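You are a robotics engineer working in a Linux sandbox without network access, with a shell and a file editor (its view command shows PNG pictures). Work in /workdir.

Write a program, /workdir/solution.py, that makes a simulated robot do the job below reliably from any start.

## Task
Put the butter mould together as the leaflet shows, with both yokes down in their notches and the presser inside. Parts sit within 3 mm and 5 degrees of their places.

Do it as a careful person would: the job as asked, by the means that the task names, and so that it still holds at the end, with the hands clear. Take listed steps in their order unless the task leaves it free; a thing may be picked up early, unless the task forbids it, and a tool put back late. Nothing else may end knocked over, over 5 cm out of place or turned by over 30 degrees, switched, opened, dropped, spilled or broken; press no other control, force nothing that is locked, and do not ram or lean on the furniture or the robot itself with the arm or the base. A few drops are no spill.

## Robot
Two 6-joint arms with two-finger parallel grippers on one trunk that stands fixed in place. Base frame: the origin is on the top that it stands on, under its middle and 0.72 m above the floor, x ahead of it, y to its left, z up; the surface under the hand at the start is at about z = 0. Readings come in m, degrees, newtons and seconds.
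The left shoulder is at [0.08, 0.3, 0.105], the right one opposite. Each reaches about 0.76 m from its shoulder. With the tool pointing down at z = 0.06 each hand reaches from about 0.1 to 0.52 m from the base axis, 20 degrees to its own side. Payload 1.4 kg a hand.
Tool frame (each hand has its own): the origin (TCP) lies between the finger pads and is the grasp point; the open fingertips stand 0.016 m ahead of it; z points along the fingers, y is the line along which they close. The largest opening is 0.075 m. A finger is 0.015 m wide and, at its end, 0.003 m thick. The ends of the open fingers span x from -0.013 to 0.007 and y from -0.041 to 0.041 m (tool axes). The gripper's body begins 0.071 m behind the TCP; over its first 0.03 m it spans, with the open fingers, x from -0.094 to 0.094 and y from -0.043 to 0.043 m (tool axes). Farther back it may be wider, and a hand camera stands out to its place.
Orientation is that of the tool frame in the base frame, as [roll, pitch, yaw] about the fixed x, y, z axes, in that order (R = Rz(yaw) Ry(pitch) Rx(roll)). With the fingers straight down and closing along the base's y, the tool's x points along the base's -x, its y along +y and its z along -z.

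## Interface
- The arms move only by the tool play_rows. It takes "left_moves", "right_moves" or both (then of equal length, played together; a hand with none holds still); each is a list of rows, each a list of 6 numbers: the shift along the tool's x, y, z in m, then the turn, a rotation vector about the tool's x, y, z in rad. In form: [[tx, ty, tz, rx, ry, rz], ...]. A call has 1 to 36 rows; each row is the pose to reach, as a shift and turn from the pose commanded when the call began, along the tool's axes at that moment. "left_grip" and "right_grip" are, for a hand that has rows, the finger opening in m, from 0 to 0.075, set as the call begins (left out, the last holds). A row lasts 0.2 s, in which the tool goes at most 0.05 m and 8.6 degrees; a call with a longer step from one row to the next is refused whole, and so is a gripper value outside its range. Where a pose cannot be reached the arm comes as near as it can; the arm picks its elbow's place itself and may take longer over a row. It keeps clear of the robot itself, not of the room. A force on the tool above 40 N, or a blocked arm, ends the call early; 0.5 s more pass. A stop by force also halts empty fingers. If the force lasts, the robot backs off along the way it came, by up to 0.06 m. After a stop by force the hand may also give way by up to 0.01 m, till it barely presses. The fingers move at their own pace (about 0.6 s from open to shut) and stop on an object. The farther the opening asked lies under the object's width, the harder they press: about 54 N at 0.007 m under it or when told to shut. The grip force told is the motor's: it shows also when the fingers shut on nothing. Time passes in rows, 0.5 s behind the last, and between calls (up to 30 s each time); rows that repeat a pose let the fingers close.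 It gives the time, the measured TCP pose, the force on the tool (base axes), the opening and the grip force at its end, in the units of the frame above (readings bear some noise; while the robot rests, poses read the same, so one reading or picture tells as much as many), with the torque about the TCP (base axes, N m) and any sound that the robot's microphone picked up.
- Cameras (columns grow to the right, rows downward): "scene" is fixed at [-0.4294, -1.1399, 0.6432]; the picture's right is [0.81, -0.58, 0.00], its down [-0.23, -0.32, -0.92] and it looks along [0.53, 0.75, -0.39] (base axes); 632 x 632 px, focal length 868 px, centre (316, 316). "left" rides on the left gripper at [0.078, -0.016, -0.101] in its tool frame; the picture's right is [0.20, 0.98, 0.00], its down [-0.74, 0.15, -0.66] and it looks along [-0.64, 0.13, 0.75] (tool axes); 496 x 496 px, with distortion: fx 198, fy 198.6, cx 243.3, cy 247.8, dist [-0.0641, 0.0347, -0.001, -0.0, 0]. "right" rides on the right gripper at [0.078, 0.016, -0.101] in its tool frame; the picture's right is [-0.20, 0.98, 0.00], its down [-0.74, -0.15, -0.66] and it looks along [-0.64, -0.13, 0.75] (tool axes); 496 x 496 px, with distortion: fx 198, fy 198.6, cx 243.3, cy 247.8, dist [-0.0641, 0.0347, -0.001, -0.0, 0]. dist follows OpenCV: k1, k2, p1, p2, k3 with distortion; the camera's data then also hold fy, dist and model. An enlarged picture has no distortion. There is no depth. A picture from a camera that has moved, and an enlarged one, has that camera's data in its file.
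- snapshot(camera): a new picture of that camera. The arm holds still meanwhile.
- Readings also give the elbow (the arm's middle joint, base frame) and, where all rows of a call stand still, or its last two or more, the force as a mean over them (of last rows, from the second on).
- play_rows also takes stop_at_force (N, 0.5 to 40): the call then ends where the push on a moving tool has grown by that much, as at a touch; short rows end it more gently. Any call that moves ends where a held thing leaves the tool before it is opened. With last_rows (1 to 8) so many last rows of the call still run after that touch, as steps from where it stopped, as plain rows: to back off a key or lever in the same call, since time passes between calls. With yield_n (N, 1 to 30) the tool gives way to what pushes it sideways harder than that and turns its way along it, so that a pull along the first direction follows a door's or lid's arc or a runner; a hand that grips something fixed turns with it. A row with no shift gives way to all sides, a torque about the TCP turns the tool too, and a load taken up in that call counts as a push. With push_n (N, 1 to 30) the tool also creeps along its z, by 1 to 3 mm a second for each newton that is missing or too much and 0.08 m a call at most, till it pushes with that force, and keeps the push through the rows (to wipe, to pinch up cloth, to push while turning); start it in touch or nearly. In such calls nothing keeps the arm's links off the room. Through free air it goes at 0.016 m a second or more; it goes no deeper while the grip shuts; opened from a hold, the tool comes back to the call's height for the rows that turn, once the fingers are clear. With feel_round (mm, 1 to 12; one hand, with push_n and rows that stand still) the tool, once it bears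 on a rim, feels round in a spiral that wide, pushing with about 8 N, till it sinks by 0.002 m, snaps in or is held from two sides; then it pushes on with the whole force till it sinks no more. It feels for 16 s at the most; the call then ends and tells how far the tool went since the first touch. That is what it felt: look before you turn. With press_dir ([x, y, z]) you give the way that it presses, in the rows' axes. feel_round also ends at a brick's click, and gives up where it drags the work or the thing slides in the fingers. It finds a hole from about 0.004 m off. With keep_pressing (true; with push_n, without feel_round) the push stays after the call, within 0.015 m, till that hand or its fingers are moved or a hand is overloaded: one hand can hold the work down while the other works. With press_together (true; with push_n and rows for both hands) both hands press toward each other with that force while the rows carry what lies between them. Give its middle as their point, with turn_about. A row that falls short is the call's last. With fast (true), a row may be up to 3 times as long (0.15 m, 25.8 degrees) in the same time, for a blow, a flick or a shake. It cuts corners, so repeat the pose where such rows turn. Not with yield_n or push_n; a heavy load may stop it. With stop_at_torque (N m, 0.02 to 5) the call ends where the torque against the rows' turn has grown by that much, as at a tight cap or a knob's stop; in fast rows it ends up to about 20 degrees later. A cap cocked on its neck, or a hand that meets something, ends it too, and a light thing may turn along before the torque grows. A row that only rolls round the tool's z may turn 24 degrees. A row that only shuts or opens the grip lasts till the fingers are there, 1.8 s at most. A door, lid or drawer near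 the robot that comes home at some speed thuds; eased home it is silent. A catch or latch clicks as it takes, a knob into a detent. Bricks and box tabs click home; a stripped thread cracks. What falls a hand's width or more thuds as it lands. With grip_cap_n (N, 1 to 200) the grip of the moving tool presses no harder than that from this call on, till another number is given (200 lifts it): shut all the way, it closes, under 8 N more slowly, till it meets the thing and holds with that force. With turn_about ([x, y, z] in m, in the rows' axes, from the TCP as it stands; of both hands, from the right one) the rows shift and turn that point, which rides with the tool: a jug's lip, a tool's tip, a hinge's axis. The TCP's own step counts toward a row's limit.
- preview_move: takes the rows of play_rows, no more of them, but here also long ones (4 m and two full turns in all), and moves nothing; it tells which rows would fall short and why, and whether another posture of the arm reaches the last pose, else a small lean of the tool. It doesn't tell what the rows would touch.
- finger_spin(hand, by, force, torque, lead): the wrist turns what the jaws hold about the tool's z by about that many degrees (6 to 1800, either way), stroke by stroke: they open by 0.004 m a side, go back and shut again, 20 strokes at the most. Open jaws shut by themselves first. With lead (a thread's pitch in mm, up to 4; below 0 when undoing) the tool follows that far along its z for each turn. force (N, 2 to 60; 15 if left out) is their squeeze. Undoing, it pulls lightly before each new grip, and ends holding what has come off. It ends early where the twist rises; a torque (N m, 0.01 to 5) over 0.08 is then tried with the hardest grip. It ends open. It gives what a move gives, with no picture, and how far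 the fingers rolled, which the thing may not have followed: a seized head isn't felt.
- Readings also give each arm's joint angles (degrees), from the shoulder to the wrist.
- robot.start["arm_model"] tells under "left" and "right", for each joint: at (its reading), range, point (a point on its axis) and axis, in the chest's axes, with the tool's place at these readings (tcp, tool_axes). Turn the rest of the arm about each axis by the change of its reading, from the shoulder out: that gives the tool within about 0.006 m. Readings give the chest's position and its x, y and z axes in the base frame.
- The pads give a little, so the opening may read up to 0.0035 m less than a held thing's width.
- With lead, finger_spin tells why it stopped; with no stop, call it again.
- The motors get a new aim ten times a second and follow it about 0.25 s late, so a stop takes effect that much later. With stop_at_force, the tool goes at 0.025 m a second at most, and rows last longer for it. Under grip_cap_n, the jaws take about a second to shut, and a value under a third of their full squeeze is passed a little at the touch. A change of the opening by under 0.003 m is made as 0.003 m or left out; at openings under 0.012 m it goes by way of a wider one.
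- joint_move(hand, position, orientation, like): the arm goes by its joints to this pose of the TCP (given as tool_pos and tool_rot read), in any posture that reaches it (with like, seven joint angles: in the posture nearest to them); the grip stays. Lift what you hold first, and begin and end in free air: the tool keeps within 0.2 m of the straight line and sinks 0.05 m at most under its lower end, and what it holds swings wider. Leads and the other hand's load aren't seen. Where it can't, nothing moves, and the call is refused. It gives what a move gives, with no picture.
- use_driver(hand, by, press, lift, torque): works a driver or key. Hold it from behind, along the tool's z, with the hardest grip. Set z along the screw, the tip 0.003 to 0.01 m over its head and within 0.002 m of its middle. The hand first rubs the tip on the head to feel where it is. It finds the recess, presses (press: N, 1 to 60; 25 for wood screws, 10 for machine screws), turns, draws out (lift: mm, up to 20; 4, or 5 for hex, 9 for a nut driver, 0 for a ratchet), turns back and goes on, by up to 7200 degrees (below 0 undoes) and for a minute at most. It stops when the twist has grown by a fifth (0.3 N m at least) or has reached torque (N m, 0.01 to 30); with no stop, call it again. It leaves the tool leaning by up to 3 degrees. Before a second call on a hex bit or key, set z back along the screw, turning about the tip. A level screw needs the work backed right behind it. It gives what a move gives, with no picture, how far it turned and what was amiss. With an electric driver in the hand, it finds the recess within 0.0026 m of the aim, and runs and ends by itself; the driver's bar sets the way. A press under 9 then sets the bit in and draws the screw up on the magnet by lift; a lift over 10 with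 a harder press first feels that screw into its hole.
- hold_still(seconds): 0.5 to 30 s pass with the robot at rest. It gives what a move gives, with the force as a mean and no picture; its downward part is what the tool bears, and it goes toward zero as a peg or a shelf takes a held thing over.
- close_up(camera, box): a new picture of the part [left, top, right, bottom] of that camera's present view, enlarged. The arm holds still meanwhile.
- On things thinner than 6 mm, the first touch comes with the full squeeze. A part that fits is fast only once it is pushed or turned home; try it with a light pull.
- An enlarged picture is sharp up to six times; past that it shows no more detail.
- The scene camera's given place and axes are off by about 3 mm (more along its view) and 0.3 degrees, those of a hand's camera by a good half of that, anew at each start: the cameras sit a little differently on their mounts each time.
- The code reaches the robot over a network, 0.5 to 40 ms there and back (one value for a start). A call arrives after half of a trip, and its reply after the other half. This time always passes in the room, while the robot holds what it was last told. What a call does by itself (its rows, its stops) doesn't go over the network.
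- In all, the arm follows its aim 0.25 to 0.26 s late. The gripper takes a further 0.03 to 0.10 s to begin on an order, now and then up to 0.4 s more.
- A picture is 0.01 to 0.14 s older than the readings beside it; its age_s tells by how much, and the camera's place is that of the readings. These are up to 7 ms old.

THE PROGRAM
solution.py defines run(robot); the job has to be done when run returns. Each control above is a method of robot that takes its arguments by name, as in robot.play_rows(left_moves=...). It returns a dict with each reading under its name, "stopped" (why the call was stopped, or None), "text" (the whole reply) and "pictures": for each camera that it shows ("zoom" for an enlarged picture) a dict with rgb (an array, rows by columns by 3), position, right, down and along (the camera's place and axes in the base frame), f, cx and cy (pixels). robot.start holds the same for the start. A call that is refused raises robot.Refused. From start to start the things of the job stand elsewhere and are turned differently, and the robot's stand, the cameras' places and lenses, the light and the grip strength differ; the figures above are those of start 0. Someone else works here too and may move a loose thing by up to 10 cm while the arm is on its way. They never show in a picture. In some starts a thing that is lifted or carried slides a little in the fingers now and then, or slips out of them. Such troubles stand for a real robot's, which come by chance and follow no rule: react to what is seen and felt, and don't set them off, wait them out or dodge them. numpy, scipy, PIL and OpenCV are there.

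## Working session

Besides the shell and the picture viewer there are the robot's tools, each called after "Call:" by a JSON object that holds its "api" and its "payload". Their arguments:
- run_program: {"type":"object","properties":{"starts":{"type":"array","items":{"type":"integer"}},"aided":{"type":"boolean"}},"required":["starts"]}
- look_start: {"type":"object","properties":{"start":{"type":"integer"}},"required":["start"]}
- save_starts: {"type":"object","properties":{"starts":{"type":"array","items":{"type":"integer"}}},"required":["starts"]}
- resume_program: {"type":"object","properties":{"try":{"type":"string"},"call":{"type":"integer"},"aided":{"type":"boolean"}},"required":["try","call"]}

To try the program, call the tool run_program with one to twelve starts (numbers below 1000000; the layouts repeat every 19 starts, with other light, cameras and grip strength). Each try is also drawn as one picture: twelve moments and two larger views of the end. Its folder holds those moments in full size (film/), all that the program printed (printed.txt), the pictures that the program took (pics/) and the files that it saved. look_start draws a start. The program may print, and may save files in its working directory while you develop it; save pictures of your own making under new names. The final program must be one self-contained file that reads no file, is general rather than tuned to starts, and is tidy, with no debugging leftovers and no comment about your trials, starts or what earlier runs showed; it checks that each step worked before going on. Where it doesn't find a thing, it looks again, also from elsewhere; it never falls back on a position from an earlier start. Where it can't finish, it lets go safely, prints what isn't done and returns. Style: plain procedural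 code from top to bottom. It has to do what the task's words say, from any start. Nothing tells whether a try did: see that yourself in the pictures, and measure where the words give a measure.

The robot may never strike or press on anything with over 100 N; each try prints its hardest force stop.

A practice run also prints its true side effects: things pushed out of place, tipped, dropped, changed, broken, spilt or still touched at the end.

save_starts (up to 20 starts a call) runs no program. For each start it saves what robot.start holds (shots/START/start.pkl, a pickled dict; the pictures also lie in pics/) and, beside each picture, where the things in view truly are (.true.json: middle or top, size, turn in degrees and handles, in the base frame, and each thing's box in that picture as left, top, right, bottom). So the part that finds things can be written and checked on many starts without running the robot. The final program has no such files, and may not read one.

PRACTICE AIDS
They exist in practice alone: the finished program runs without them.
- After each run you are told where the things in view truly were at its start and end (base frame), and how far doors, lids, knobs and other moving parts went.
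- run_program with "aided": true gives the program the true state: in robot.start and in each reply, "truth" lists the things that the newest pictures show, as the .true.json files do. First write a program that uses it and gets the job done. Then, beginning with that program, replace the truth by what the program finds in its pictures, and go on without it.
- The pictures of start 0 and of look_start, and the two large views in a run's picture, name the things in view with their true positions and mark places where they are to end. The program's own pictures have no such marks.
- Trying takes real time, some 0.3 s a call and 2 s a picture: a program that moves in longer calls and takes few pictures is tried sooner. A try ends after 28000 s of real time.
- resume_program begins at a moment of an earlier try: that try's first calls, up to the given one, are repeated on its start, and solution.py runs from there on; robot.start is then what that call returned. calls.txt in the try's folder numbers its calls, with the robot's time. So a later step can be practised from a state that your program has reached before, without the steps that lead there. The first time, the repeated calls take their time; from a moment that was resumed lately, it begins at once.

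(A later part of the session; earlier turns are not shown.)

```bash
cd /workdir && ls -la . src dev runs && wc -l src/*.py dev/*.py && cat src/a_geom.py
```

```text
.:
total 36
drwxr-xr-x  8 agent agent 4096 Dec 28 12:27 .
drwxr-xr-x 22 root  root  4096 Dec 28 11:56 ..
drwxr-xr-x  3 agent agent 4096 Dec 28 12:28 dev
drwxr-xr-x  2 agent agent 4096 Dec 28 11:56 pics
drwxr-xr-x 12 agent agent 4096 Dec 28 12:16 runs
drwxr-xr-x 21 agent agent 4096 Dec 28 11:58 shots
-rw-r--r--  1 agent agent 1762 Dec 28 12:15 solution.py
drwxr-xr-x  2 agent agent 4096 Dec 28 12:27 src
drwxr-xr-x  3 agent agent 4096 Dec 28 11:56 start0

dev:
total 57884
drwxr-xr-x 3 agent agent    4096 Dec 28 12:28 .
drwxr-xr-x 8 agent agent    4096 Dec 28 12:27 ..
drwxr-xr-x 2 agent agent    4096 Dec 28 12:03 __pycache__
-rw-r--r-- 1 agent agent 1351616 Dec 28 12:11 a.png
-rw-r--r-- 1 agent agent    3884 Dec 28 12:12 arm_err.py
-rw-r--r-- 1 agent agent 3139348 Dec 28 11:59 b.png
-rw-r--r-- 1 agent agent 1604316 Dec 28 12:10 dim_base.png
-rw-r--r-- 1 agent agent 1404503 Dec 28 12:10 dim_end.png
-rw-r--r-- 1 agent agent 1414292 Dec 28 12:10 dim_pres.png
-rw-r--r-- 1 agent agent 1526091 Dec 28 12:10 dim_side.png
-rw-r--r-- 1 agent agent 1318522 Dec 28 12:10 dim_yoke.png
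-rw-r--r-- 1 agent agent    4059 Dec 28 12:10 dims.py
-rw-r--r-- 1 agent agent   86413 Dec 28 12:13 err.pkl
-rw-r--r-- 1 agent agent 1913940 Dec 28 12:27 f0.png
-rw-r--r-- 1 agent agent 1834835 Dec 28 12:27 f1.png
-rw-r--r-- 1 agent agent 1844528 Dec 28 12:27 f10.png
-rw-r--r-- 1 agent agent 1987944 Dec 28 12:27 f11.png
-rw-r--r-- 1 agent agent 1982060 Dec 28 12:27 f12.png
-rw-r--r-- 1 agent agent 1924434 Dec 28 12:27 f13.png
-rw-r--r-- 1 agent agent 1732866 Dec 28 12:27 f14.png
-rw-r--r-- 1 agent agent 1941407 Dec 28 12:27 f15.png
-rw-r--r-- 1 agent agent 1902898 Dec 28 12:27 f16.png
-rw-r--r-- 1 agent agent 2115730 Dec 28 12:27 f17.png
-rw-r--r-- 1 agent agent 1903171 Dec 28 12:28 f18.png
-rw-r--r-- 1 agent agent 1761103 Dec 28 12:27 f2.png
-rw-r--r-- 1 agent agent 1964745 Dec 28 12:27 f3.png
-rw-r--r-- 1 agent agent 1808040 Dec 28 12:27 f4.png
-rw-r--r-- 1 agent agent 1993615 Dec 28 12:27 f5.png
-rw-r--r-- 1 agent agent 1738237 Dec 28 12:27 f6.png
-rw-r--r-- 1 agent agent 2017714 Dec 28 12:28 f7.png
-rw-r--r-- 1 agent agent 2037711 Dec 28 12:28 f8.png
-rw-r--r-- 1 agent agent 2108608 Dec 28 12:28 f9.png
-rw-r--r-- 1 agent agent    1768 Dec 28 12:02 kin0.py
-rw-r--r-- 1 agent agent    1257 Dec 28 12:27 lib.py
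-rw-r--r-- 1 agent agent 3525194 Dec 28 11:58 m0.png
-rw-r--r-- 1 agent agent 3650657 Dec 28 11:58 m1.png
-rw-r--r-- 1 agent agent 3631534 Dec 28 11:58 m2.png
-rw-r--r-- 1 agent agent     421 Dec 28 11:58 mont.py
-rw-r--r-- 1 agent agent    1682 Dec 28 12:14 reach.py
-rw-r--r-- 1 agent agent    1284 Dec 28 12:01 rect.py
-rw-r--r-- 1 agent agent     858 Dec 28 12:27 t_find.py
-rw-r--r-- 1 agent agent    2248 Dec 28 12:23 tones.py
-rw-r--r-- 1 agent agent    4249 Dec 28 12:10 vis0.py

runs:
total 48
drwxr-xr-x 12 agent agent 4096 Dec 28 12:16 .
drwxr-xr-x  8 agent agent 4096 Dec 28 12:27 ..
drwxr-xr-x  4 agent agent 4096 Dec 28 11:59 002_start3
drwxr-xr-x  4 agent agent 4096 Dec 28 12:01 003_start1
drwxr-xr-x  4 agent agent 4096 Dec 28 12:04 004_start1
drwxr-xr-x  4 agent agent 4096 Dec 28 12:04 004_start2
drwxr-xr-x  4 agent agent 4096 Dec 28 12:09 005_start1
drwxr-xr-x  4 agent agent 4096 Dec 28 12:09 005_start11
drwxr-xr-x  4 agent agent 4096 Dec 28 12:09 005_start12
drwxr-xr-x  4 agent agent 4096 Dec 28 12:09 005_start8
drwxr-xr-x  4 agent agent 4096 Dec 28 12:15 006_start1
drwxr-xr-x  4 agent agent 4096 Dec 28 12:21 007_start1

src:
total 40
drwxr-xr-x 2 agent agent  4096 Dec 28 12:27 .
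drwxr-xr-x 8 agent agent  4096 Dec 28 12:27 ..
-rw-r--r-- 1 agent agent  9201 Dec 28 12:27 a_geom.py
-rw-r--r-- 1 agent agent 19865 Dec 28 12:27 b_vision.py
  221 src/a_geom.py
  415 src/b_vision.py
   58 dev/arm_err.py
   51 dev/dims.py
   30 dev/kin0.py
   19 dev/lib.py
    9 dev/mont.py
   35 dev/reach.py
   21 dev/rect.py
   12 dev/t_find.py
   33 dev/tones.py
   76 dev/vis0.py
  980 total
"""Put the butter mould together: two sides, two ends, two yokes, the presser.

The parts are known shapes. Their edges are matched to the pictures, which
tells both where they are and how far the arms are from what they read. Each
part is then led into its place along a path on which the fit guides it.

Lengths are in metres and angles in radians, except that at() and the tables
of shapes and paths are in millimetres, and turn() and these tables in degrees.
"""
import copy
import itertools

import cv2
import numpy as np
from numpy.linalg import inv, norm
from scipy.ndimage import gaussian_filter1d, maximum_filter1d
from scipy.spatial.transform import Rotation

MM = 1e-3
DEG = np.pi / 180
HANDS = ("left", "right")


# ---------------------------------------------------------------- geometry

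def at(x=0, y=0, z=0):
    pose = np.eye(4)
    pose[:3, 3] = x * MM, y * MM, z * MM
    return pose


def spin(axis, angle):
    """Poses turned about axis 0, 1 or 2, one for each angle."""
    angle = np.asarray(angle, float)
    pose = np.tile(np.eye(4), angle.shape + (1, 1))
    a, b = (axis + 1) % 3, (axis + 2) % 3
    pose[..., a, a] = pose[..., b, b] = np.cos(angle)
    pose[..., b, a] = np.sin(angle)
    pose[..., a, b] = -np.sin(angle)
    return pose


def turn(x=0, y=0, z=0):
    return spin(2, z * DEG) @ spin(1, y * DEG) @ spin(0, x * DEG)


def pose_of(twist):
    """The pose for a shift and a rotation vector."""
    pose = np.eye(4)
    pose[:3, :3] = Rotation.from_rotvec(twist[3:]).as_matrix()
    pose[:3, 3] = twist[:3]
    return pose


def twist_of(pose):
    return np.concatenate([pose[..., :3, 3], Rotation.from_matrix(pose[..., :3, :3]).as_rotvec()], -1)


def moved(pose, points):
    return points @ np.swapaxes(pose[..., :3, :3], -1, -2) + pose[..., None, :3, 3]


def corners(box):
    return np.array(list(itertools.product(*box)))


def lattice(box, step):
    """Points on the faces of a box, no farther apart than step."""
    axes = [np.linspace(lo, hi, int(np.ceil((hi - lo) / step)) + 1) for lo, hi in box]
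    points = corners(axes)
    return points[np.isclose(points[:, :, None], np.asarray(box)).any((1, 2))]


# -------------------------------------------------------------- kinematics

JOINT_LOW = np.array([-115, -45, 20, -87, -75, -117]) * DEG
JOINT_HIGH = np.array([115, 105, 155, 87, 75, 117]) * DEG


def arm_frames(arm, q):
    """Frames of the forearm, the wrist and the tool at joint angles q."""
    shoulder = arm["foot"] @ spin(2, q[..., 0]) @ at(20) @ spin(1, q[..., 1])
    forearm = shoulder @ at(z=264) @ spin(1, q[..., 2])
    wrist = forearm @ at(-60, 0, 245) @ spin(1, q[..., 3]) @ at(z=74)
    return forearm, wrist, wrist @ spin(0, q[..., 4]) @ spin(2, q[..., 5]) @ at(44, 0, 166)


def tool_at(arm, q):
    return arm_frames(arm, q)[2]


def joints_for(arm, tool):
    """Joint angles for tool poses, elbow up; NaN where a pose is out of reach."""
    wrist = inv(arm["foot"]) @ tool @ at(-44, 0, -166)
    x, y, z = (wrist[..., i, 3] for i in range(3))
    swing = np.arctan2(y, x)
    axes = spin(2, -swing) @ wrist
    pitch = np.arctan2(axes[..., 0, 2], axes[..., 2, 2]) % (2 * np.pi)
    out = np.hypot(x, y) - 0.020 - 0.074 * np.sin(pitch)
    up = z - 0.074 * np.cos(pitch)
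    upper, fore = 0.264, np.hypot(0.245, 0.060)
    cosine = (out ** 2 + up ** 2 - upper ** 2 - fore ** 2) / (2 * upper * fore)
    bend = np.arccos(np.where(np.abs(cosine) < 1, cosine, np.nan))
    shoulder = np.arctan2(out, up) - np.arctan2(fore * np.sin(bend), upper + fore * np.cos(bend))
    elbow = bend + np.arctan2(0.060, 0.245)
    return np.stack([swing, shoulder, elbow, pitch - shoulder - elbow,
                     -np.arcsin(np.clip(axes[..., 1, 2], -1, 1)),
                     np.arctan2(axes[..., 1, 0], axes[..., 1, 1])], -1)


def jacobian(arm, q, point=np.eye(4)):
    """Twist of a frame fixed to the tool, in its own axes, for each joint's turn."""
    here = inv(tool_at(arm, q) @ point)
    return twist_of(here @ tool_at(arm, q + 1e-5 * np.eye(6)) @ point).T / 1e-5


# ------------------------------------------------------------------ shapes
# A part's frame has its origin in the middle of its underside, x along its
# length and z up. A tone is the log brightness of a face that looks up, that
# of an upright face, and the log ratio of red to blue, all against the bench.

def span(middle, width):
    return [middle - width / 2, middle + width / 2]


def block(length, width, height):
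    return [span(0, length), span(0, width), [0, height]]


def make_shape(tone, solid, cut=(), extra=()):
    """Boxes and edge samples of solid less cut; extra boxes only hide and obstruct."""
    solid, cut, extra = (np.reshape(b, (-1, 3, 2)) * MM for b in (solid, cut, extra))
    grid = [np.unique(np.concatenate([solid, cut])[:, axis]) for axis in range(3)]
    cells = np.stack(np.meshgrid(*[(g[1:] + g[:-1]) / 2 for g in grid], indexing="ij"), -1)[..., None, :]
    in_solid, in_cut = (((cells > b[..., 0]) & (cells < b[..., 1])).all(-1).any(-1) for b in (solid, cut))
    full = in_solid & ~in_cut

    boxes, covered = [], ~full
    for low in np.argwhere(full):
        if not covered[tuple(low)]:
            high = low + 1
            for axis, step in enumerate(np.eye(3, dtype=int)):
                while high[axis] < full.shape[axis] and full[tuple(map(slice, low, high + step))].all():
                    high += step
            covered[tuple(map(slice, low, high))] = True
            boxes.append([[g[a], g[b]] for g, a, b in zip(grid, low, high)])

    points, along, outward = [], [], []
    for a in range(3):
        b, c = (a + 1) % 3, (a + 2) % 3
        padded = np.pad(full, 1).transpose(a, b, c)
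        for j, k in np.ndindex(len(grid[b]), len(grid[c])):
            start = 0
            for around, run in itertools.groupby(map(tuple, padded[:, j:j + 2, k:k + 2].reshape(-1, 4))):
                stop = start + len(list(run))
                if sum(around) % 2:
                    first, last = grid[a][start - 1], grid[a][stop - 1]
                    count = max(2, int((last - first) / (3 * MM)))
                    away = np.array([0, *(np.array(around) @ [[1, 1], [1, -1], [-1, 1], [-1, -1]])])
                    for place in np.linspace(first, last, count + 2)[1:-1]:
                        points.append(np.roll([place, grid[b][j], grid[c][k]], a))
                        along.append(np.eye(3)[a])
                        outward.append(np.roll(away, a))
                start = stop
    boxes = np.concatenate([boxes, extra])
    return {"tone": tone, "boxes": boxes, "points": np.array(points), "along": np.array(along),
            "outward": np.array(outward, float),
            "bounds": np.stack([boxes[..., 0].min(0), boxes[..., 1].max(0)], -1),
            "skin": np.vstack([lattice(box, 16 * MM) for box in np.concatenate([solid, extra])])}


BOTH = (1, -1)
SHAPES = {
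    "base": make_shape((0.41, -0.10, 0.56), [block(204, 108, 22)],
                       [[span(0, 184.8), span(36 * s, 12.8), [12, 22]] for s in BOTH]
                       + [[span(60 * s, 10.8), span(0, 72), [12, 22]] for s in BOTH]),
    "side": make_shape((0.39, -0.08, 0.60), [block(184, 12, 75)],
                       [[span(60 * s, 11), [-6, -2], [0, 75]] for s in BOTH]
                       + [[span(78 * s, 15), span(0, 12), [67, 75]] for s in BOTH]),
    "end": make_shape((0.04, -0.39, 0.94), [block(66.8, 10, 75)]),
    "yoke": make_shape((-0.19, -0.70, 0.58), [block(109, 14, 38)], [block(85, 14, 22)]),
    "presser": make_shape((0.25, -0.09, 0.68), [block(108, 58, 14)],
                          extra=[block(20, 20, 70), [span(0, 26), span(0, 26), [68, 100]]]),
    "side rack": make_shape((-0.70, -0.80, 0.63), [block(212, 86, 18)]),
    "end rack": make_shape((-0.62, -0.80, 0.63), [block(95, 80, 18)]),
    "leaflet": make_shape((0.75, 0.75, 0.10), [block(420, 2, 297)]),
}
THINGS = ("base", "side rack", "end rack", "leaflet", "presser",
          "side 1", "side 2", "end 1", "end 2", "yoke 1", "yoke 2")
IN_RACK = {"side rack": {"side 1": at(0, 28, 8), "side 2": at(0, -28, 8)},
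           "end rack": {"end 1": at(0, 26, 8), "end 2": at(0, -26, 8)}}
LEAFLET_LEAN = turn(x=-27)

# The places of the parts in the base's frame, in the leaflet's order. The
# sides' housings look inward.
SEATS = {
    "side": [turn(z=a) @ at(0, 36, 12) for a in (0, 180)],
    "end": [turn(z=a) @ at(0, 60, 12) for a in (90, 270)],
    "yoke": [turn(z=a) @ at(0, 78, 57) for a in (90, 270)],
    "presser": [at(z=22)],
}
# Turns that leave a part looking the same.
SAME = {"side": [turn()], "end": [turn(), turn(z=180)], "yoke": [turn(), turn(z=180)],
        "presser": [turn(), turn(z=180)]}

# One finger in the tool's frame, from its inner face outward.
FINGER = np.array([[x, y, z] for x, thick, z in [(7, 4, 17), (-9, 4, 17), (20, 17, -55), (22, 17, -72),
                                                 (-44, 12, -42), (-70, 17, -68)]
                   for y in (0, thick)]) * MM


def kind_of(name):
    return name.rstrip(" 12")


def shape_of(name):
    return SHAPES[kind_of(name)]


def fingers(opening):
    return [(FINGER + [0, opening / 2, 0]) * [1, s, 1] for s in BOTH]
```

```bash
cd /workdir && cat src/b_vision.py && cat dev/lib.py dev/t_find.py
```

```text
# ------------------------------------------------------------------ belief
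# The belief holds the poses of the things (in the tool's frame for one that is
# held), for each camera the offsets of its arm's joints and a further slack of
# its pose, and one covariance over all of these.

CAMERAS = HANDS + ("scene",)
SLOT = {key: np.arange(6) + 6 * i for i, key in enumerate(
    [(camera, part) for camera in CAMERAS for part in ("offset", "slack")] + list(THINGS))}


def spread(x, y, z, about_x, about_y, about_z):
    return np.array([x * MM, y * MM, z * MM, about_x * DEG, about_y * DEG, about_z * DEG])


SLACK = spread(2, 2, 2, 0.35, 0.35, 0.35)


def lying_spread(pose, shift, yaw):
    """Covariance, in its own axes, of a thing that may shift and turn on the bench."""
    axes = np.kron(np.eye(2), pose[:3, :3])
    return axes.T @ np.diag(spread(shift, shift, 0.3, 0.1, 0.1, yaw) ** 2) @ axes


def new_belief(arms):
    belief = {"pose": {}, "held": {}, "cov": np.eye(6 * len(SLOT)) * 1e-10,
              "offset": {camera: np.zeros(6) for camera in CAMERAS},
              "slack": {camera: np.zeros(6) for camera in CAMERAS}}
    for hand, arm in arms.items():
        to_joints = inv(jacobian(arm, arm["q"]))
        set_spread(belief, (hand, "offset"),
                   to_joints @ np.diag(spread(5, 5, 5, 2.2, 2.2, 2.5) ** 2) @ to_joints.T + np.eye(6) * (0.3 * DEG) ** 2)
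        set_spread(belief, (hand, "slack"), np.diag(SLACK ** 2))
    set_spread(belief, ("scene", "slack"), np.diag(spread(3, 3, 5, 0.3, 0.3, 0.3) ** 2))
    return belief


def set_spread(belief, key, cov):
    belief["cov"][SLOT[key]] = 0
    belief["cov"][:, SLOT[key]] = 0
    widen(belief, key, cov)


def widen(belief, key, cov):
    belief["cov"][np.ix_(SLOT[key], SLOT[key])] += cov


def put(belief, name, pose, cov):
    belief["pose"][name] = pose
    belief["held"].pop(name, None)
    set_spread(belief, name, cov)


def corrected(belief, change):
    belief = copy.deepcopy(belief)
    for camera, part in itertools.product(CAMERAS, ("offset", "slack")):
        belief[part][camera] += change[SLOT[camera, part]]
    for name, pose in belief["pose"].items():
        belief["pose"][name] = pose @ pose_of(change[SLOT[name]])
    return belief


def true_tool(belief, arm, q):
    return tool_at(arm, q + belief["offset"][arm["hand"]]) @ pose_of(belief["slack"][arm["hand"]])


def motor_joints(belief, arm, tool):
    """What the joints have to read for the tool to be truly at these poses."""
    return joints_for(arm, tool @ inv(pose_of(belief["slack"][arm["hand"]]))) - belief["offset"][arm["hand"]]


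# ---------------------------------------------------------------- pictures

def camera_pose(picture):
    pose = np.eye(4)
    pose[:3, :3] = Rotation.from_matrix(np.transpose([picture[k] for k in ("right", "down", "along")])).as_matrix()
    pose[:3, 3] = picture["position"]
    return pose


def make_view(camera, picture, arm=None):
    """A picture as brightness and redness, with its camera and what the gripper leaves open."""
    logs = np.log(cv2.GaussianBlur(picture["rgb"].astype(np.float32), (0, 0), 0.7) + 12)
    image = np.dstack([logs.mean(2), logs[..., 0] - logs[..., 2]])
    view = {"camera": camera, "arm": arm, "f": picture["f"], "given": camera_pose(picture), "mount": np.eye(4),
            "centre": np.array([picture["cx"], picture["cy"]]) - 0.5}
    hidden = np.zeros(image.shape[:2], np.uint8)
    if arm:
        view["mount"] = arm["mount"]
        view["q"] = joints_for(arm, view["given"] @ inv(arm["mount"]))
        palm = corners([[-0.1, 0.021], [-0.058, 0.058], [-0.13, -0.066]])
        for points in fingers(arm["width"]) + [palm]:
            paint(hidden, view, moved(inv(arm["mount"]), points))
        rays = pixel_rays(view, np.indices(hidden.shape)[::-1].reshape(2, -1).T) @ arm["mount"][:3, :3].T
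        hidden[(rays[:, 2] < -0.45 * rays[:, 0]).reshape(hidden.shape)] = 1
    view["open"] = cv2.erode(1 - hidden, np.ones((7, 7), np.uint8), borderValue=0) > 0
    grey = view["open"] & (np.abs(image[..., 1]) < 0.2) & (np.abs(image[..., 0] - 4.6) < 0.5)
    view["image"] = image - (np.median(image[grey], 0) if grey.sum() > 500 else np.float32([4.65, 0]))
    return view


def carrier(belief, view):
    """The true pose of what carries the view's camera."""
    if view["arm"]:
        return true_tool(belief, view["arm"], view["q"])
    return view["given"] @ pose_of(belief["slack"][view["camera"]])


def project(view, points):
    return points[..., :2] / np.maximum(points[..., 2:], 0.01) * view["f"] + view["centre"]


def pixel_rays(view, pixels):
    return np.c_[(pixels - view["centre"]) / view["f"], np.ones(len(pixels))]


def paint(mask, view, points):
    if points[:, 2].max() > 0.02:
        cv2.fillConvexPoly(mask, cv2.convexHull(project(view, points).round().astype(np.int32)), 1)


def lookup(layer, pixels):
    """Values of a picture-sized layer at pixels; outside it, those of its rim."""
    column = np.clip(pixels[..., 0] + 0.5, 0, layer.shape[1] - 1).astype(int)
    row = np.clip(pixels[..., 1] + 0.5, 0, layer.shape[0] - 1).astype(int)
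    return layer[row, column]


def in_camera(belief, view):
    """The poses of the known things in the camera's frame, and the direction of up."""
    from_world = inv(carrier(belief, view) @ view["mount"])
    poses = {}
    for name, pose in belief["pose"].items():
        if name not in belief["held"]:
            poses[name] = from_world @ pose
        elif belief["held"][name] == view["camera"]:
            poses[name] = inv(view["mount"]) @ pose
    return poses, from_world[:3, 2]


def cast(poses, up, rays):
    """For rays from the camera: how far the first thing is, in ray lengths, and its tone there."""
    reach = np.full(len(rays), np.inf)
    tone = np.zeros((len(rays), 2))
    for name, pose in poses.items():
        shape = shape_of(name)
        eye = inv(pose)[:3, 3]
        pace = 1 / (rays @ pose[:3, :3] + 1e-12)
        ends = (shape["bounds"] - eye[:, None]) * pace[:, :, None]
        near = np.flatnonzero(ends.min(2).max(1).clip(0) < ends.max(2).min(1))
        ends = (shape["boxes"] - eye[:, None]) * pace[near, None, :, None]
        entries = ends.min(3)
        entry = entries.max(2)
        entry[(entry > ends.max(3).min(2)) | (entry < 0)] = np.inf
        first = entry.argmin(1)
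        hit = entry.min(1) < reach[near]
        which = near[hit]
        axis = entries[hit, first[hit]].argmax(1)
        reach[which] = entry.min(1)[hit]
        lit = (-np.sign(pace[which, axis]) * (up @ pose[:3, :3])[axis]).clip(0)
        if name == "base":
            lit *= eye[2] + reach[which] / pace[which, 2] > 0.02
        top, upright, red = shape["tone"]
        tone[which] = np.c_[upright + (top - upright) * lit, np.full(len(which), red)]
    return reach, tone


def visible_edges(belief, view, names):
    """The edge samples of these things that should show, with the step in tone across each."""
    poses, up = in_camera(belief, view)
    edges = {"name": [], "index": [], "step": []}
    for name in names:
        shape, pose = shape_of(name), poses[name]
        points = moved(pose, shape["points"] + 0.1 * MM * shape["outward"])
        index = np.flatnonzero((points[:, 2] > 0.03) & lookup(view["open"], project(view, points)))
        index = index[cast(poses, up, points[index])[0] > 1]
        pixels, normals, _ = edge_geometry(view, pose, shape, index)
        step = (cast(poses, up, pixel_rays(view, pixels + 1.3 * normals))[1]
                - cast(poses, up, pixel_rays(view, pixels - 1.3 * normals))[1])
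        strong = norm(step, axis=1) > 0.25
        edges["name"] += [name] * strong.sum()
        edges["index"] += list(index[strong])
        edges["step"] += list(step[strong])
    return {"name": np.array(edges["name"], str), "index": np.array(edges["index"], int),
            "step": np.reshape(edges["step"], (-1, 2))}


def edge_geometry(view, pose, shape, index):
    """Pixels and normals of edge samples, and how a shift of the sample moves it along the normal."""
    points = moved(pose, shape["points"][index])
    pixels = project(view, points)
    along = project(view, points + MM * shape["along"][index] @ pose[:3, :3].T) - pixels
    normals = along[:, ::-1] * [1, -1] / (norm(along, axis=1, keepdims=True) + 1e-9)
    depth = np.maximum(points[:, 2:], 0.01)
    return pixels, normals, np.c_[normals, -(normals * points[:, :2] / depth).sum(1)] * view["f"] / depth


def linearise(belief, view, edges):
    """Pixels and normals of the edges, and their motion along the normals with each unknown."""
    poses, _ = in_camera(belief, view)
    count, camera = len(edges["name"]), view["camera"]
    pixels, normals, slope = np.zeros((count, 2)), np.zeros((count, 2)), np.zeros((count, 6 * len(SLOT)))
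    for name in np.unique(edges["name"]):
        rows = np.flatnonzero(edges["name"] == name)
        shape, pose, index = shape_of(name), poses[name], edges["index"][rows]
        pixels[rows], normals[rows], pull = edge_geometry(view, pose, shape, index)
        own = pull @ pose[:3, :3]
        slope[np.ix_(rows, SLOT[name])] = np.c_[own, np.cross(shape["points"][index], own)]
        if name not in belief["held"]:
            pull = pull @ view["mount"][:3, :3].T
            points = moved(view["mount"] @ pose, shape["points"][index])
            slope[np.ix_(rows, SLOT[camera, "slack"])] = -np.c_[pull, np.cross(points, pull)]
    if view["arm"]:
        slope[:, SLOT[camera, "offset"]] = slope[:, SLOT[camera, "slack"]] @ jacobian(view["arm"], view["q"])
    return pixels, normals, slope


def profiles(view, pixels, normals, steps, reach):
    """Along each normal, every half pixel within reach: the gradient in the expected direction."""
    offsets = np.arange(-2 * reach - 1, 2 * reach + 2) / 2
    line = pixels[:, None] + offsets[:, None] * normals[:, None]
    values = 0
    for aside in (-1.2, 0, 1.2):
        spots = (line + aside * (normals[:, ::-1] * [1, -1])[:, None]).astype(np.float32)
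        values += cv2.remap(view["image"], spots, None, cv2.INTER_CUBIC, borderMode=cv2.BORDER_REPLICATE) / 3
    direction = steps * [0.7, 1]
    direction /= norm(direction, axis=1, keepdims=True)
    return ((values[:, 2:] - values[:, :-2]) * direction[:, None]).sum(2) * lookup(view["open"], line[:, 1:-1])


def ridges(gradient):
    return (gradient > 0.02) & (gradient >= maximum_filter1d(gradient, 5, axis=1))


def rough_change(belief, view, edges, rows, unknowns, cov, rng):
    """Search some unknowns, within their covariance, for the change that best lays these edges on the picture's."""
    rows = rng.permutation(rows)[:350]
    pixels, normals, slope = (a[rows] for a in linearise(belief, view, edges))
    root = np.linalg.cholesky(cov)
    slope = slope[:, unknowns] @ root
    doubt = np.percentile(norm(slope, axis=1), 80)
    change = np.zeros(6 * len(SLOT))
    if doubt < 0.8:
        return change
    reach = int(min(4 * doubt + 4, 70))
    gradient = profiles(view, pixels, normals, edges["step"][rows], reach)
    marks = ridges(gradient) * (gradient / 0.07).clip(0, 1)
    marks[:, [0, -1]] = 0
    tries = rng.normal(size=(2500, len(unknowns))) * 1.2
    tries[0] = 0
    for scatter in (0.45, 0.28, 0.17, 0.1, 0.06, 0.04):
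        blur = 2 * max(0.7, 0.8 * scatter * doubt)
        worth = (gaussian_filter1d(marks, blur, axis=1) * blur * 2.5).clip(0, 1).astype(np.float32)
        bins = (2 * (tries @ slope.T + reach) + 0.5).clip(0, 4 * reach).astype(int)
        score = worth[np.arange(len(rows)), bins].mean(1) - 0.004 * (tries ** 2).sum(1)
        best = tries[np.argsort(-score)[:30]]
        tries = np.vstack([best, np.repeat(best, 25, 0) + scatter * rng.normal(size=(750, len(unknowns)))])
    change[unknowns] = root @ best[0]
    return change


def nearest_ridges(view, pixels, normals, steps, reach):
    """How far along its normal each edge lies in the picture, and how clearly it shows."""
    gradient = profiles(view, pixels, normals, steps, reach + 1)
    offsets = np.arange(-2 * reach - 2, 2 * reach + 3) / 2
    worth = ridges(gradient) * gradient.clip(0, 0.15) * np.exp(-(offsets / reach) ** 2)
    peak = worth[:, 1:-1].argmax(1) + 1
    before, top, after = (gradient[np.arange(len(peak)), peak + i] for i in (-1, 0, 1))
    fine = (0.25 * (before - after) / np.minimum(before - 2 * top + after, -1e-6)).clip(-0.5, 0.5)
    return offsets[peak] + fine, (top / 0.06).clip(0, 1) * (worth[:, 1:-1].max(1) > 0)


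def match(prior, view, names, rng):
    """The belief after matching these things to the view, and for each: edges seen, and the share found."""
    change = np.zeros(6 * len(SLOT))
    edges = visible_edges(prior, view, names)
    if len(edges["name"]) < 10:
        return copy.deepcopy(prior), {name: (0, 0.0) for name in names}
    own = np.r_[SLOT[view["camera"], "offset"], SLOT[view["camera"], "slack"]]
    standing = np.flatnonzero(~np.isin(edges["name"], list(prior["held"])))
    if len(standing) > 10:
        change += rough_change(prior, view, edges, standing, own, prior["cov"][np.ix_(own, own)], rng)
        edges = visible_edges(corrected(prior, change), view, names)
    for name in names:
        rows = np.flatnonzero(edges["name"] == name)
        if len(rows) > 10:
            cov = prior["cov"][np.ix_(SLOT[name], SLOT[name])]
            change += rough_change(corrected(prior, change), view, edges, rows, SLOT[name], cov, rng)

    stiffness = inv(prior["cov"])
    for step, reach in enumerate((4, 3, 3, 2, 2, 2, 2)):
        belief = corrected(prior, change)
        if step in (0, 3):
            edges = visible_edges(belief, view, names)
            if len(edges["name"]) < 10:
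                return copy.deepcopy(prior), {name: (0, 0.0) for name in names}
        pixels, normals, slope = linearise(belief, view, edges)
        offset, clear = nearest_ridges(view, pixels, normals, edges["step"], reach)
        weight = clear / (1 + (3.5 * offset / reach) ** 2)
        total = stiffness + slope.T @ (slope * weight[:, None])
        change += np.linalg.solve(total, slope.T @ (weight * offset) - stiffness @ change)
    belief = corrected(prior, change)
    belief["cov"] = inv(total)
    belief["cov"] = (belief["cov"] + belief["cov"].T) / 2
    found = (np.abs(offset) < 1) & (clear > 0.5)
    counts = {name: int((edges["name"] == name).sum()) for name in names}
    return belief, {name: (n, found[edges["name"] == name].sum() / max(n, 1)) for name, n in counts.items()}


def update(state, view):
    """Take a view into the belief. Gives, for each thing, its edges in view and the share of them found."""
    prior = state["belief"]
    names = list(in_camera(prior, view)[0])
    belief, seen = match(prior, view, names, state["rng"])
    astray = [name for name, (count, share) in seen.items() if count and share < 0.45]
    if any(seen[name][0] > 15 for name in astray):
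        belief, again = match(prior, view, [name for name in names if name not in astray], state["rng"])
        seen.update(again)
    state["belief"] = belief
    return seen


# ------------------------------------------------------------------ search

def group_of(name):
    """The things that are sought together under this name, with their poses in its frame."""
    return {name: np.eye(4), **IN_RACK.get(name, {})}


def outline_pairs(name, rest):
    """Points just inside and just outside the top faces of a resting group, and the tone of each face."""
    inner, outer, tones = [], [], []
    for member, pose in group_of(name).items():
        shape, pose = shape_of(member), rest @ pose
        points, outward = moved(pose, shape["points"]), shape["outward"] @ pose[:3, :3].T
        rim = (points[:, 2] > points[:, 2].max() - MM) & (outward[:, 2] > 0.5)
        for across in (np.abs(outward[:, 0]) > 0.5, np.abs(outward[:, 1]) > 0.5):
            index = np.flatnonzero(rim & across)
            index = index[np.linspace(0, len(index) - 1, min(len(index), 14)).astype(int)]
            flat = outward[index] * [1, 1, 0] * 3.5 * MM
            inner += list(points[index] - flat)
            outer += list(points[index] + flat)
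            tones += [shape["tone"][::2]] * len(index)
    return np.array(inner), np.array(outer), np.array(tones)


def explained(belief, view, but=()):
    """The pixels that known things cover."""
    mask = np.zeros(view["open"].shape, np.uint8)
    for name, pose in in_camera(belief, view)[0].items():
        if name not in but:
            for box in shape_of(name)["boxes"]:
                paint(mask, view, moved(pose, corners(box)))
    return mask > 0


def likely_poses(belief, view, name, rest):
    """The poses on the bench at which the view best shows the outline of a resting thing."""
    inner, outer, tones = outline_pairs(name, rest)
    from_world = inv(carrier(belief, view) @ view["mount"])
    free = view["open"] & ~explained(belief, view, group_of(name))
    layers = np.dstack([cv2.GaussianBlur(view["image"], (0, 0), 0.8), free]).astype(np.float32)
    spots = corners([np.arange(0.04, 0.64, 0.005), np.arange(-0.78, 0.62, 0.005), [0]])
    middle = lookup(layers, project(view, moved(from_world, spots + [0, 0, inner[:, 2].min()])))
    spots = spots[(middle[:, 1] > 0.25) & (middle[:, 2] > 0)]
    if len(spots) == 0:
        return []
    origins = moved(from_world, spots).astype(np.float32)[:, None]
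    yaws = np.arange(0, 180, 4)
    score = np.zeros((len(yaws), len(spots)))
    for i, yaw in enumerate(yaws):
        axes = (from_world @ turn(z=yaw))[:3, :3].T
        a, b = (cv2.remap(layers, project(view, origins + points @ axes).astype(np.float32), None, cv2.INTER_NEAREST)
                for points in (inner, outer))
        suits = (np.abs(a[..., 0] - tones[:, 0]) < 0.55) & (np.abs(a[..., 1] - tones[:, 1]) < 0.35) & (a[..., 2] > 0)
        score[i] = (suits * ((a - b)[..., :2].max(2) / 0.2).clip(0, 1)).mean(1)
    poses = []
    while len(poses) < 4 and score.max() > 0.3:
        i, j = np.unravel_index(score.argmax(), score.shape)
        poses.append(at(*spots[j] / MM) @ turn(z=yaws[i]) @ rest)
        score[np.ix_(np.abs((yaws - yaws[i] + 90) % 180 - 90) < 20, norm(spots - spots[j], axis=1) < 0.018)] = 0
    return poses


def tone_share(belief, view, name):
    """The share of a thing's visible surface that has about its tone in the view."""
    poses, up = in_camera(belief, view)
    shape = shape_of(name)
    inside = np.random.default_rng(0).uniform(*shape["bounds"].T, size=(400, 3))
    rays = moved(poses[name], inside)
    reach, tone = cast(poses, up, rays)
    mine = np.isfinite(reach) & (cast({name: poses[name]}, up, rays)[0] <= reach) & lookup(view["open"], project(view, rays))
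    error = np.abs(lookup(view["image"], project(view, rays[mine])) - tone[mine])
    return (error < [0.6, 0.35]).all(1).sum() / max(mine.sum(), 1)


def search(state, view, name, rests=(np.eye(4),)):
    """Seek a thing all over a view, and take it into the belief if it is there."""
    best, best_share = None, 0.68
    for rest in rests:
        for pose in likely_poses(state["belief"], view, name, rest):
            trial = copy.deepcopy(state["belief"])
            group = group_of(name)
            for member, local in group.items():
                put(trial, member, pose @ local, lying_spread(pose @ local, 4, 2.5))
            trial, seen = match(trial, view, list(group), state["rng"])
            count = sum(n for n, _ in seen.values())
            share = sum(n * part for n, part in seen.values()) / max(count, 1)
            expected = sum(len(shape_of(member)["points"]) for member in group)
            if share > best_share and count > 0.2 * expected and tone_share(trial, view, name) > 0.65:
                best, best_share = trial, share
    if best:
        state["belief"] = best
    return best is not None
import glob,pickle,json,sys,os,time
src=''.join(open(f).read() for f in sorted(glob.glob('/workdir/src/*.py')))
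exec(compile(src,'src','exec'))
np.set_printoptions(precision=2,suppress=True,linewidth=200)
def overlay(belief,view,rgb,scale=2,names=None):
    im=cv2.resize(np.ascontiguousarray(rgb[:,:,::-1]),None,fx=scale,fy=scale,interpolation=cv2.INTER_CUBIC)
    m=cv2.resize(view['open'].astype('u1'),None,fx=scale,fy=scale); cv2.drawContours(im,cv2.findContours(m,cv2.RETR_LIST,cv2.CHAIN_APPROX_NONE)[0],-1,(255,80,0),1)
    e=visible_edges(belief,view,names or list(in_camera(belief,view)[0]))
    if len(e['name']):
        px,nr,_=linearise(belief,view,e); off,cl=nearest_ridges(view,px,nr,e['step'],2)
        for u,o,c in zip(px,off,cl): cv2.circle(im,tuple(np.round(((u+.5)*scale-.5)*4).astype(int)),4,(0,255,0) if abs(o)<1 and c>.5 else (0,0,255),-1,cv2.LINE_AA,2)
    return im
def truth_poses(truth):
    B={}; n={}
    for t in truth:
        c=t['centre']; nm=t['name']; a=t['yaw']
        for key,k,z,da in(('base','base',0,0),('side','side',8,0),(' end','end',8,90),('yoke','yoke',0,90),('press','presser',0,0),('leaf','leaflet',0,0)):
            if key in nm: B.setdefault(k,[]).append(at(c[0]*1e3,c[1]*1e3,z)@turn(z=a+da))
    return B
exec(open('/workdir/dev/lib.py').read())
for s in map(int,sys.argv[1:]):
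    d=pickle.load(open(f'shots/{s}/start.pkl','rb')); tr=json.load(open(f'shots/{s}/pics/000_scene.true.json'))['things']; TP=truth_poses(tr)
    st={'belief':new_belief({}),'rng':np.random.default_rng(0)}
    v=make_view('scene',d['pictures']['scene']); t=time.time(); o=[]
    for n in('base','side rack','end rack','presser','yoke 1','yoke 2'):
        if search(st,v,n):
            m=list(group_of(n))[-1]; T=st['belief']['pose'][m]; e=min((twist_of(inv(X)@T) for X in TP[kind_of(m)]),key=lambda e:norm(e[:2]))
            o.append('%s %.0fmm %.0f'%(n,norm(e[:2])*1e3,(np.degrees(e[5])+90)%180-90))
        else: o.append(n+' --')
    print(s,'%.1fs'%(time.time()-t),' | '.join(o),flush=True)
    cv2.imwrite(f'dev/f{s}.png',overlay(st['belief'],v,d['pictures']['scene']['rgb']))
```

```bash
cd /workdir && cat solution.py
```

```text
import sys; sys.path.insert(0,'/workdir/dev')
from kin0 import *
import pickle
np.set_printoptions(precision=2,suppress=True,linewidth=200)
D=np.radians
BAND=D([.38,1.4,.85,.62,.75,.6])
def run(robot):
    h='right'; st={}
    def mv(qs):
        T0=fk(h,st['c']); r=robot.play_rows(**{h+'_moves':[row(T0,fk(h,q)) for q in qs]}); st['c']=qs[-1]; st['q']=ik(h,T_of(r,h))
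        if 'short' in r['text']: print('short')
    def line(q,n=None):
        n=n or int(np.abs(q-st['c']).max()/D(4))+2
        return [st['c']+(q-st['c'])*k/n for k in range(1,n+1)]
    q=D([0,15,80,75,0,0]); T=fk(h,q); robot.joint_move(hand=h,position=list(T[:3,3]),orientation=list(Rot.from_matrix(T[:3,:3]).as_euler('xyz',degrees=True))); st['c']=q
    rng=np.random.default_rng(1); res={}
    def rec(k,q):
        W=pose(None,(0,0,.05)); res.setdefault(k,[]).append(np.r_[np.degrees(st['q']-q),((fk(h,st['q'])-fk(h,q))@W)[:3,3]*1e3])
    for t in range(8):
        while 1:
            q=D(rng.uniform([-50,0,50,50,-20,-80],[10,45,100,78,20,80])); p=fk(h,q)[:3,3]
            if .14<p[2]<.19 and p[0]<.42: break
        for m in ('band','d1','d2','d3'):
            q0=q+D(rng.uniform(-1,1,6))*[3,2,2,3,3,3]; mv(line(q0)+[q0])
            if m=='band':
                for it in range(4):
                    e=q-st['q']; c=np.where(np.abs(e)>D(.08),q+BAND*np.sign(e),st['q']); mv(line(c,4)+[c]); rec(m+str(it),q)
            else:
                per,n,A={'d1':(1,14,2.2),'d2':(2,24,1.8),'d3':(1,30,2.2)}[m]; c=q.copy()
                for it in range(3):
                    mv([c+BAND*[1,1,-1,-1,1,1]*A*(1-k/n)*(-1)**(k//per) for k in range(n)]+[c]); rec(m+'_'+str(it),q); c=c+.8*(q-st['q'])
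    for k,v in res.items(): print(k,np.sqrt((np.array(v)**2).mean(0)),np.mean(v,0)[:6])
```

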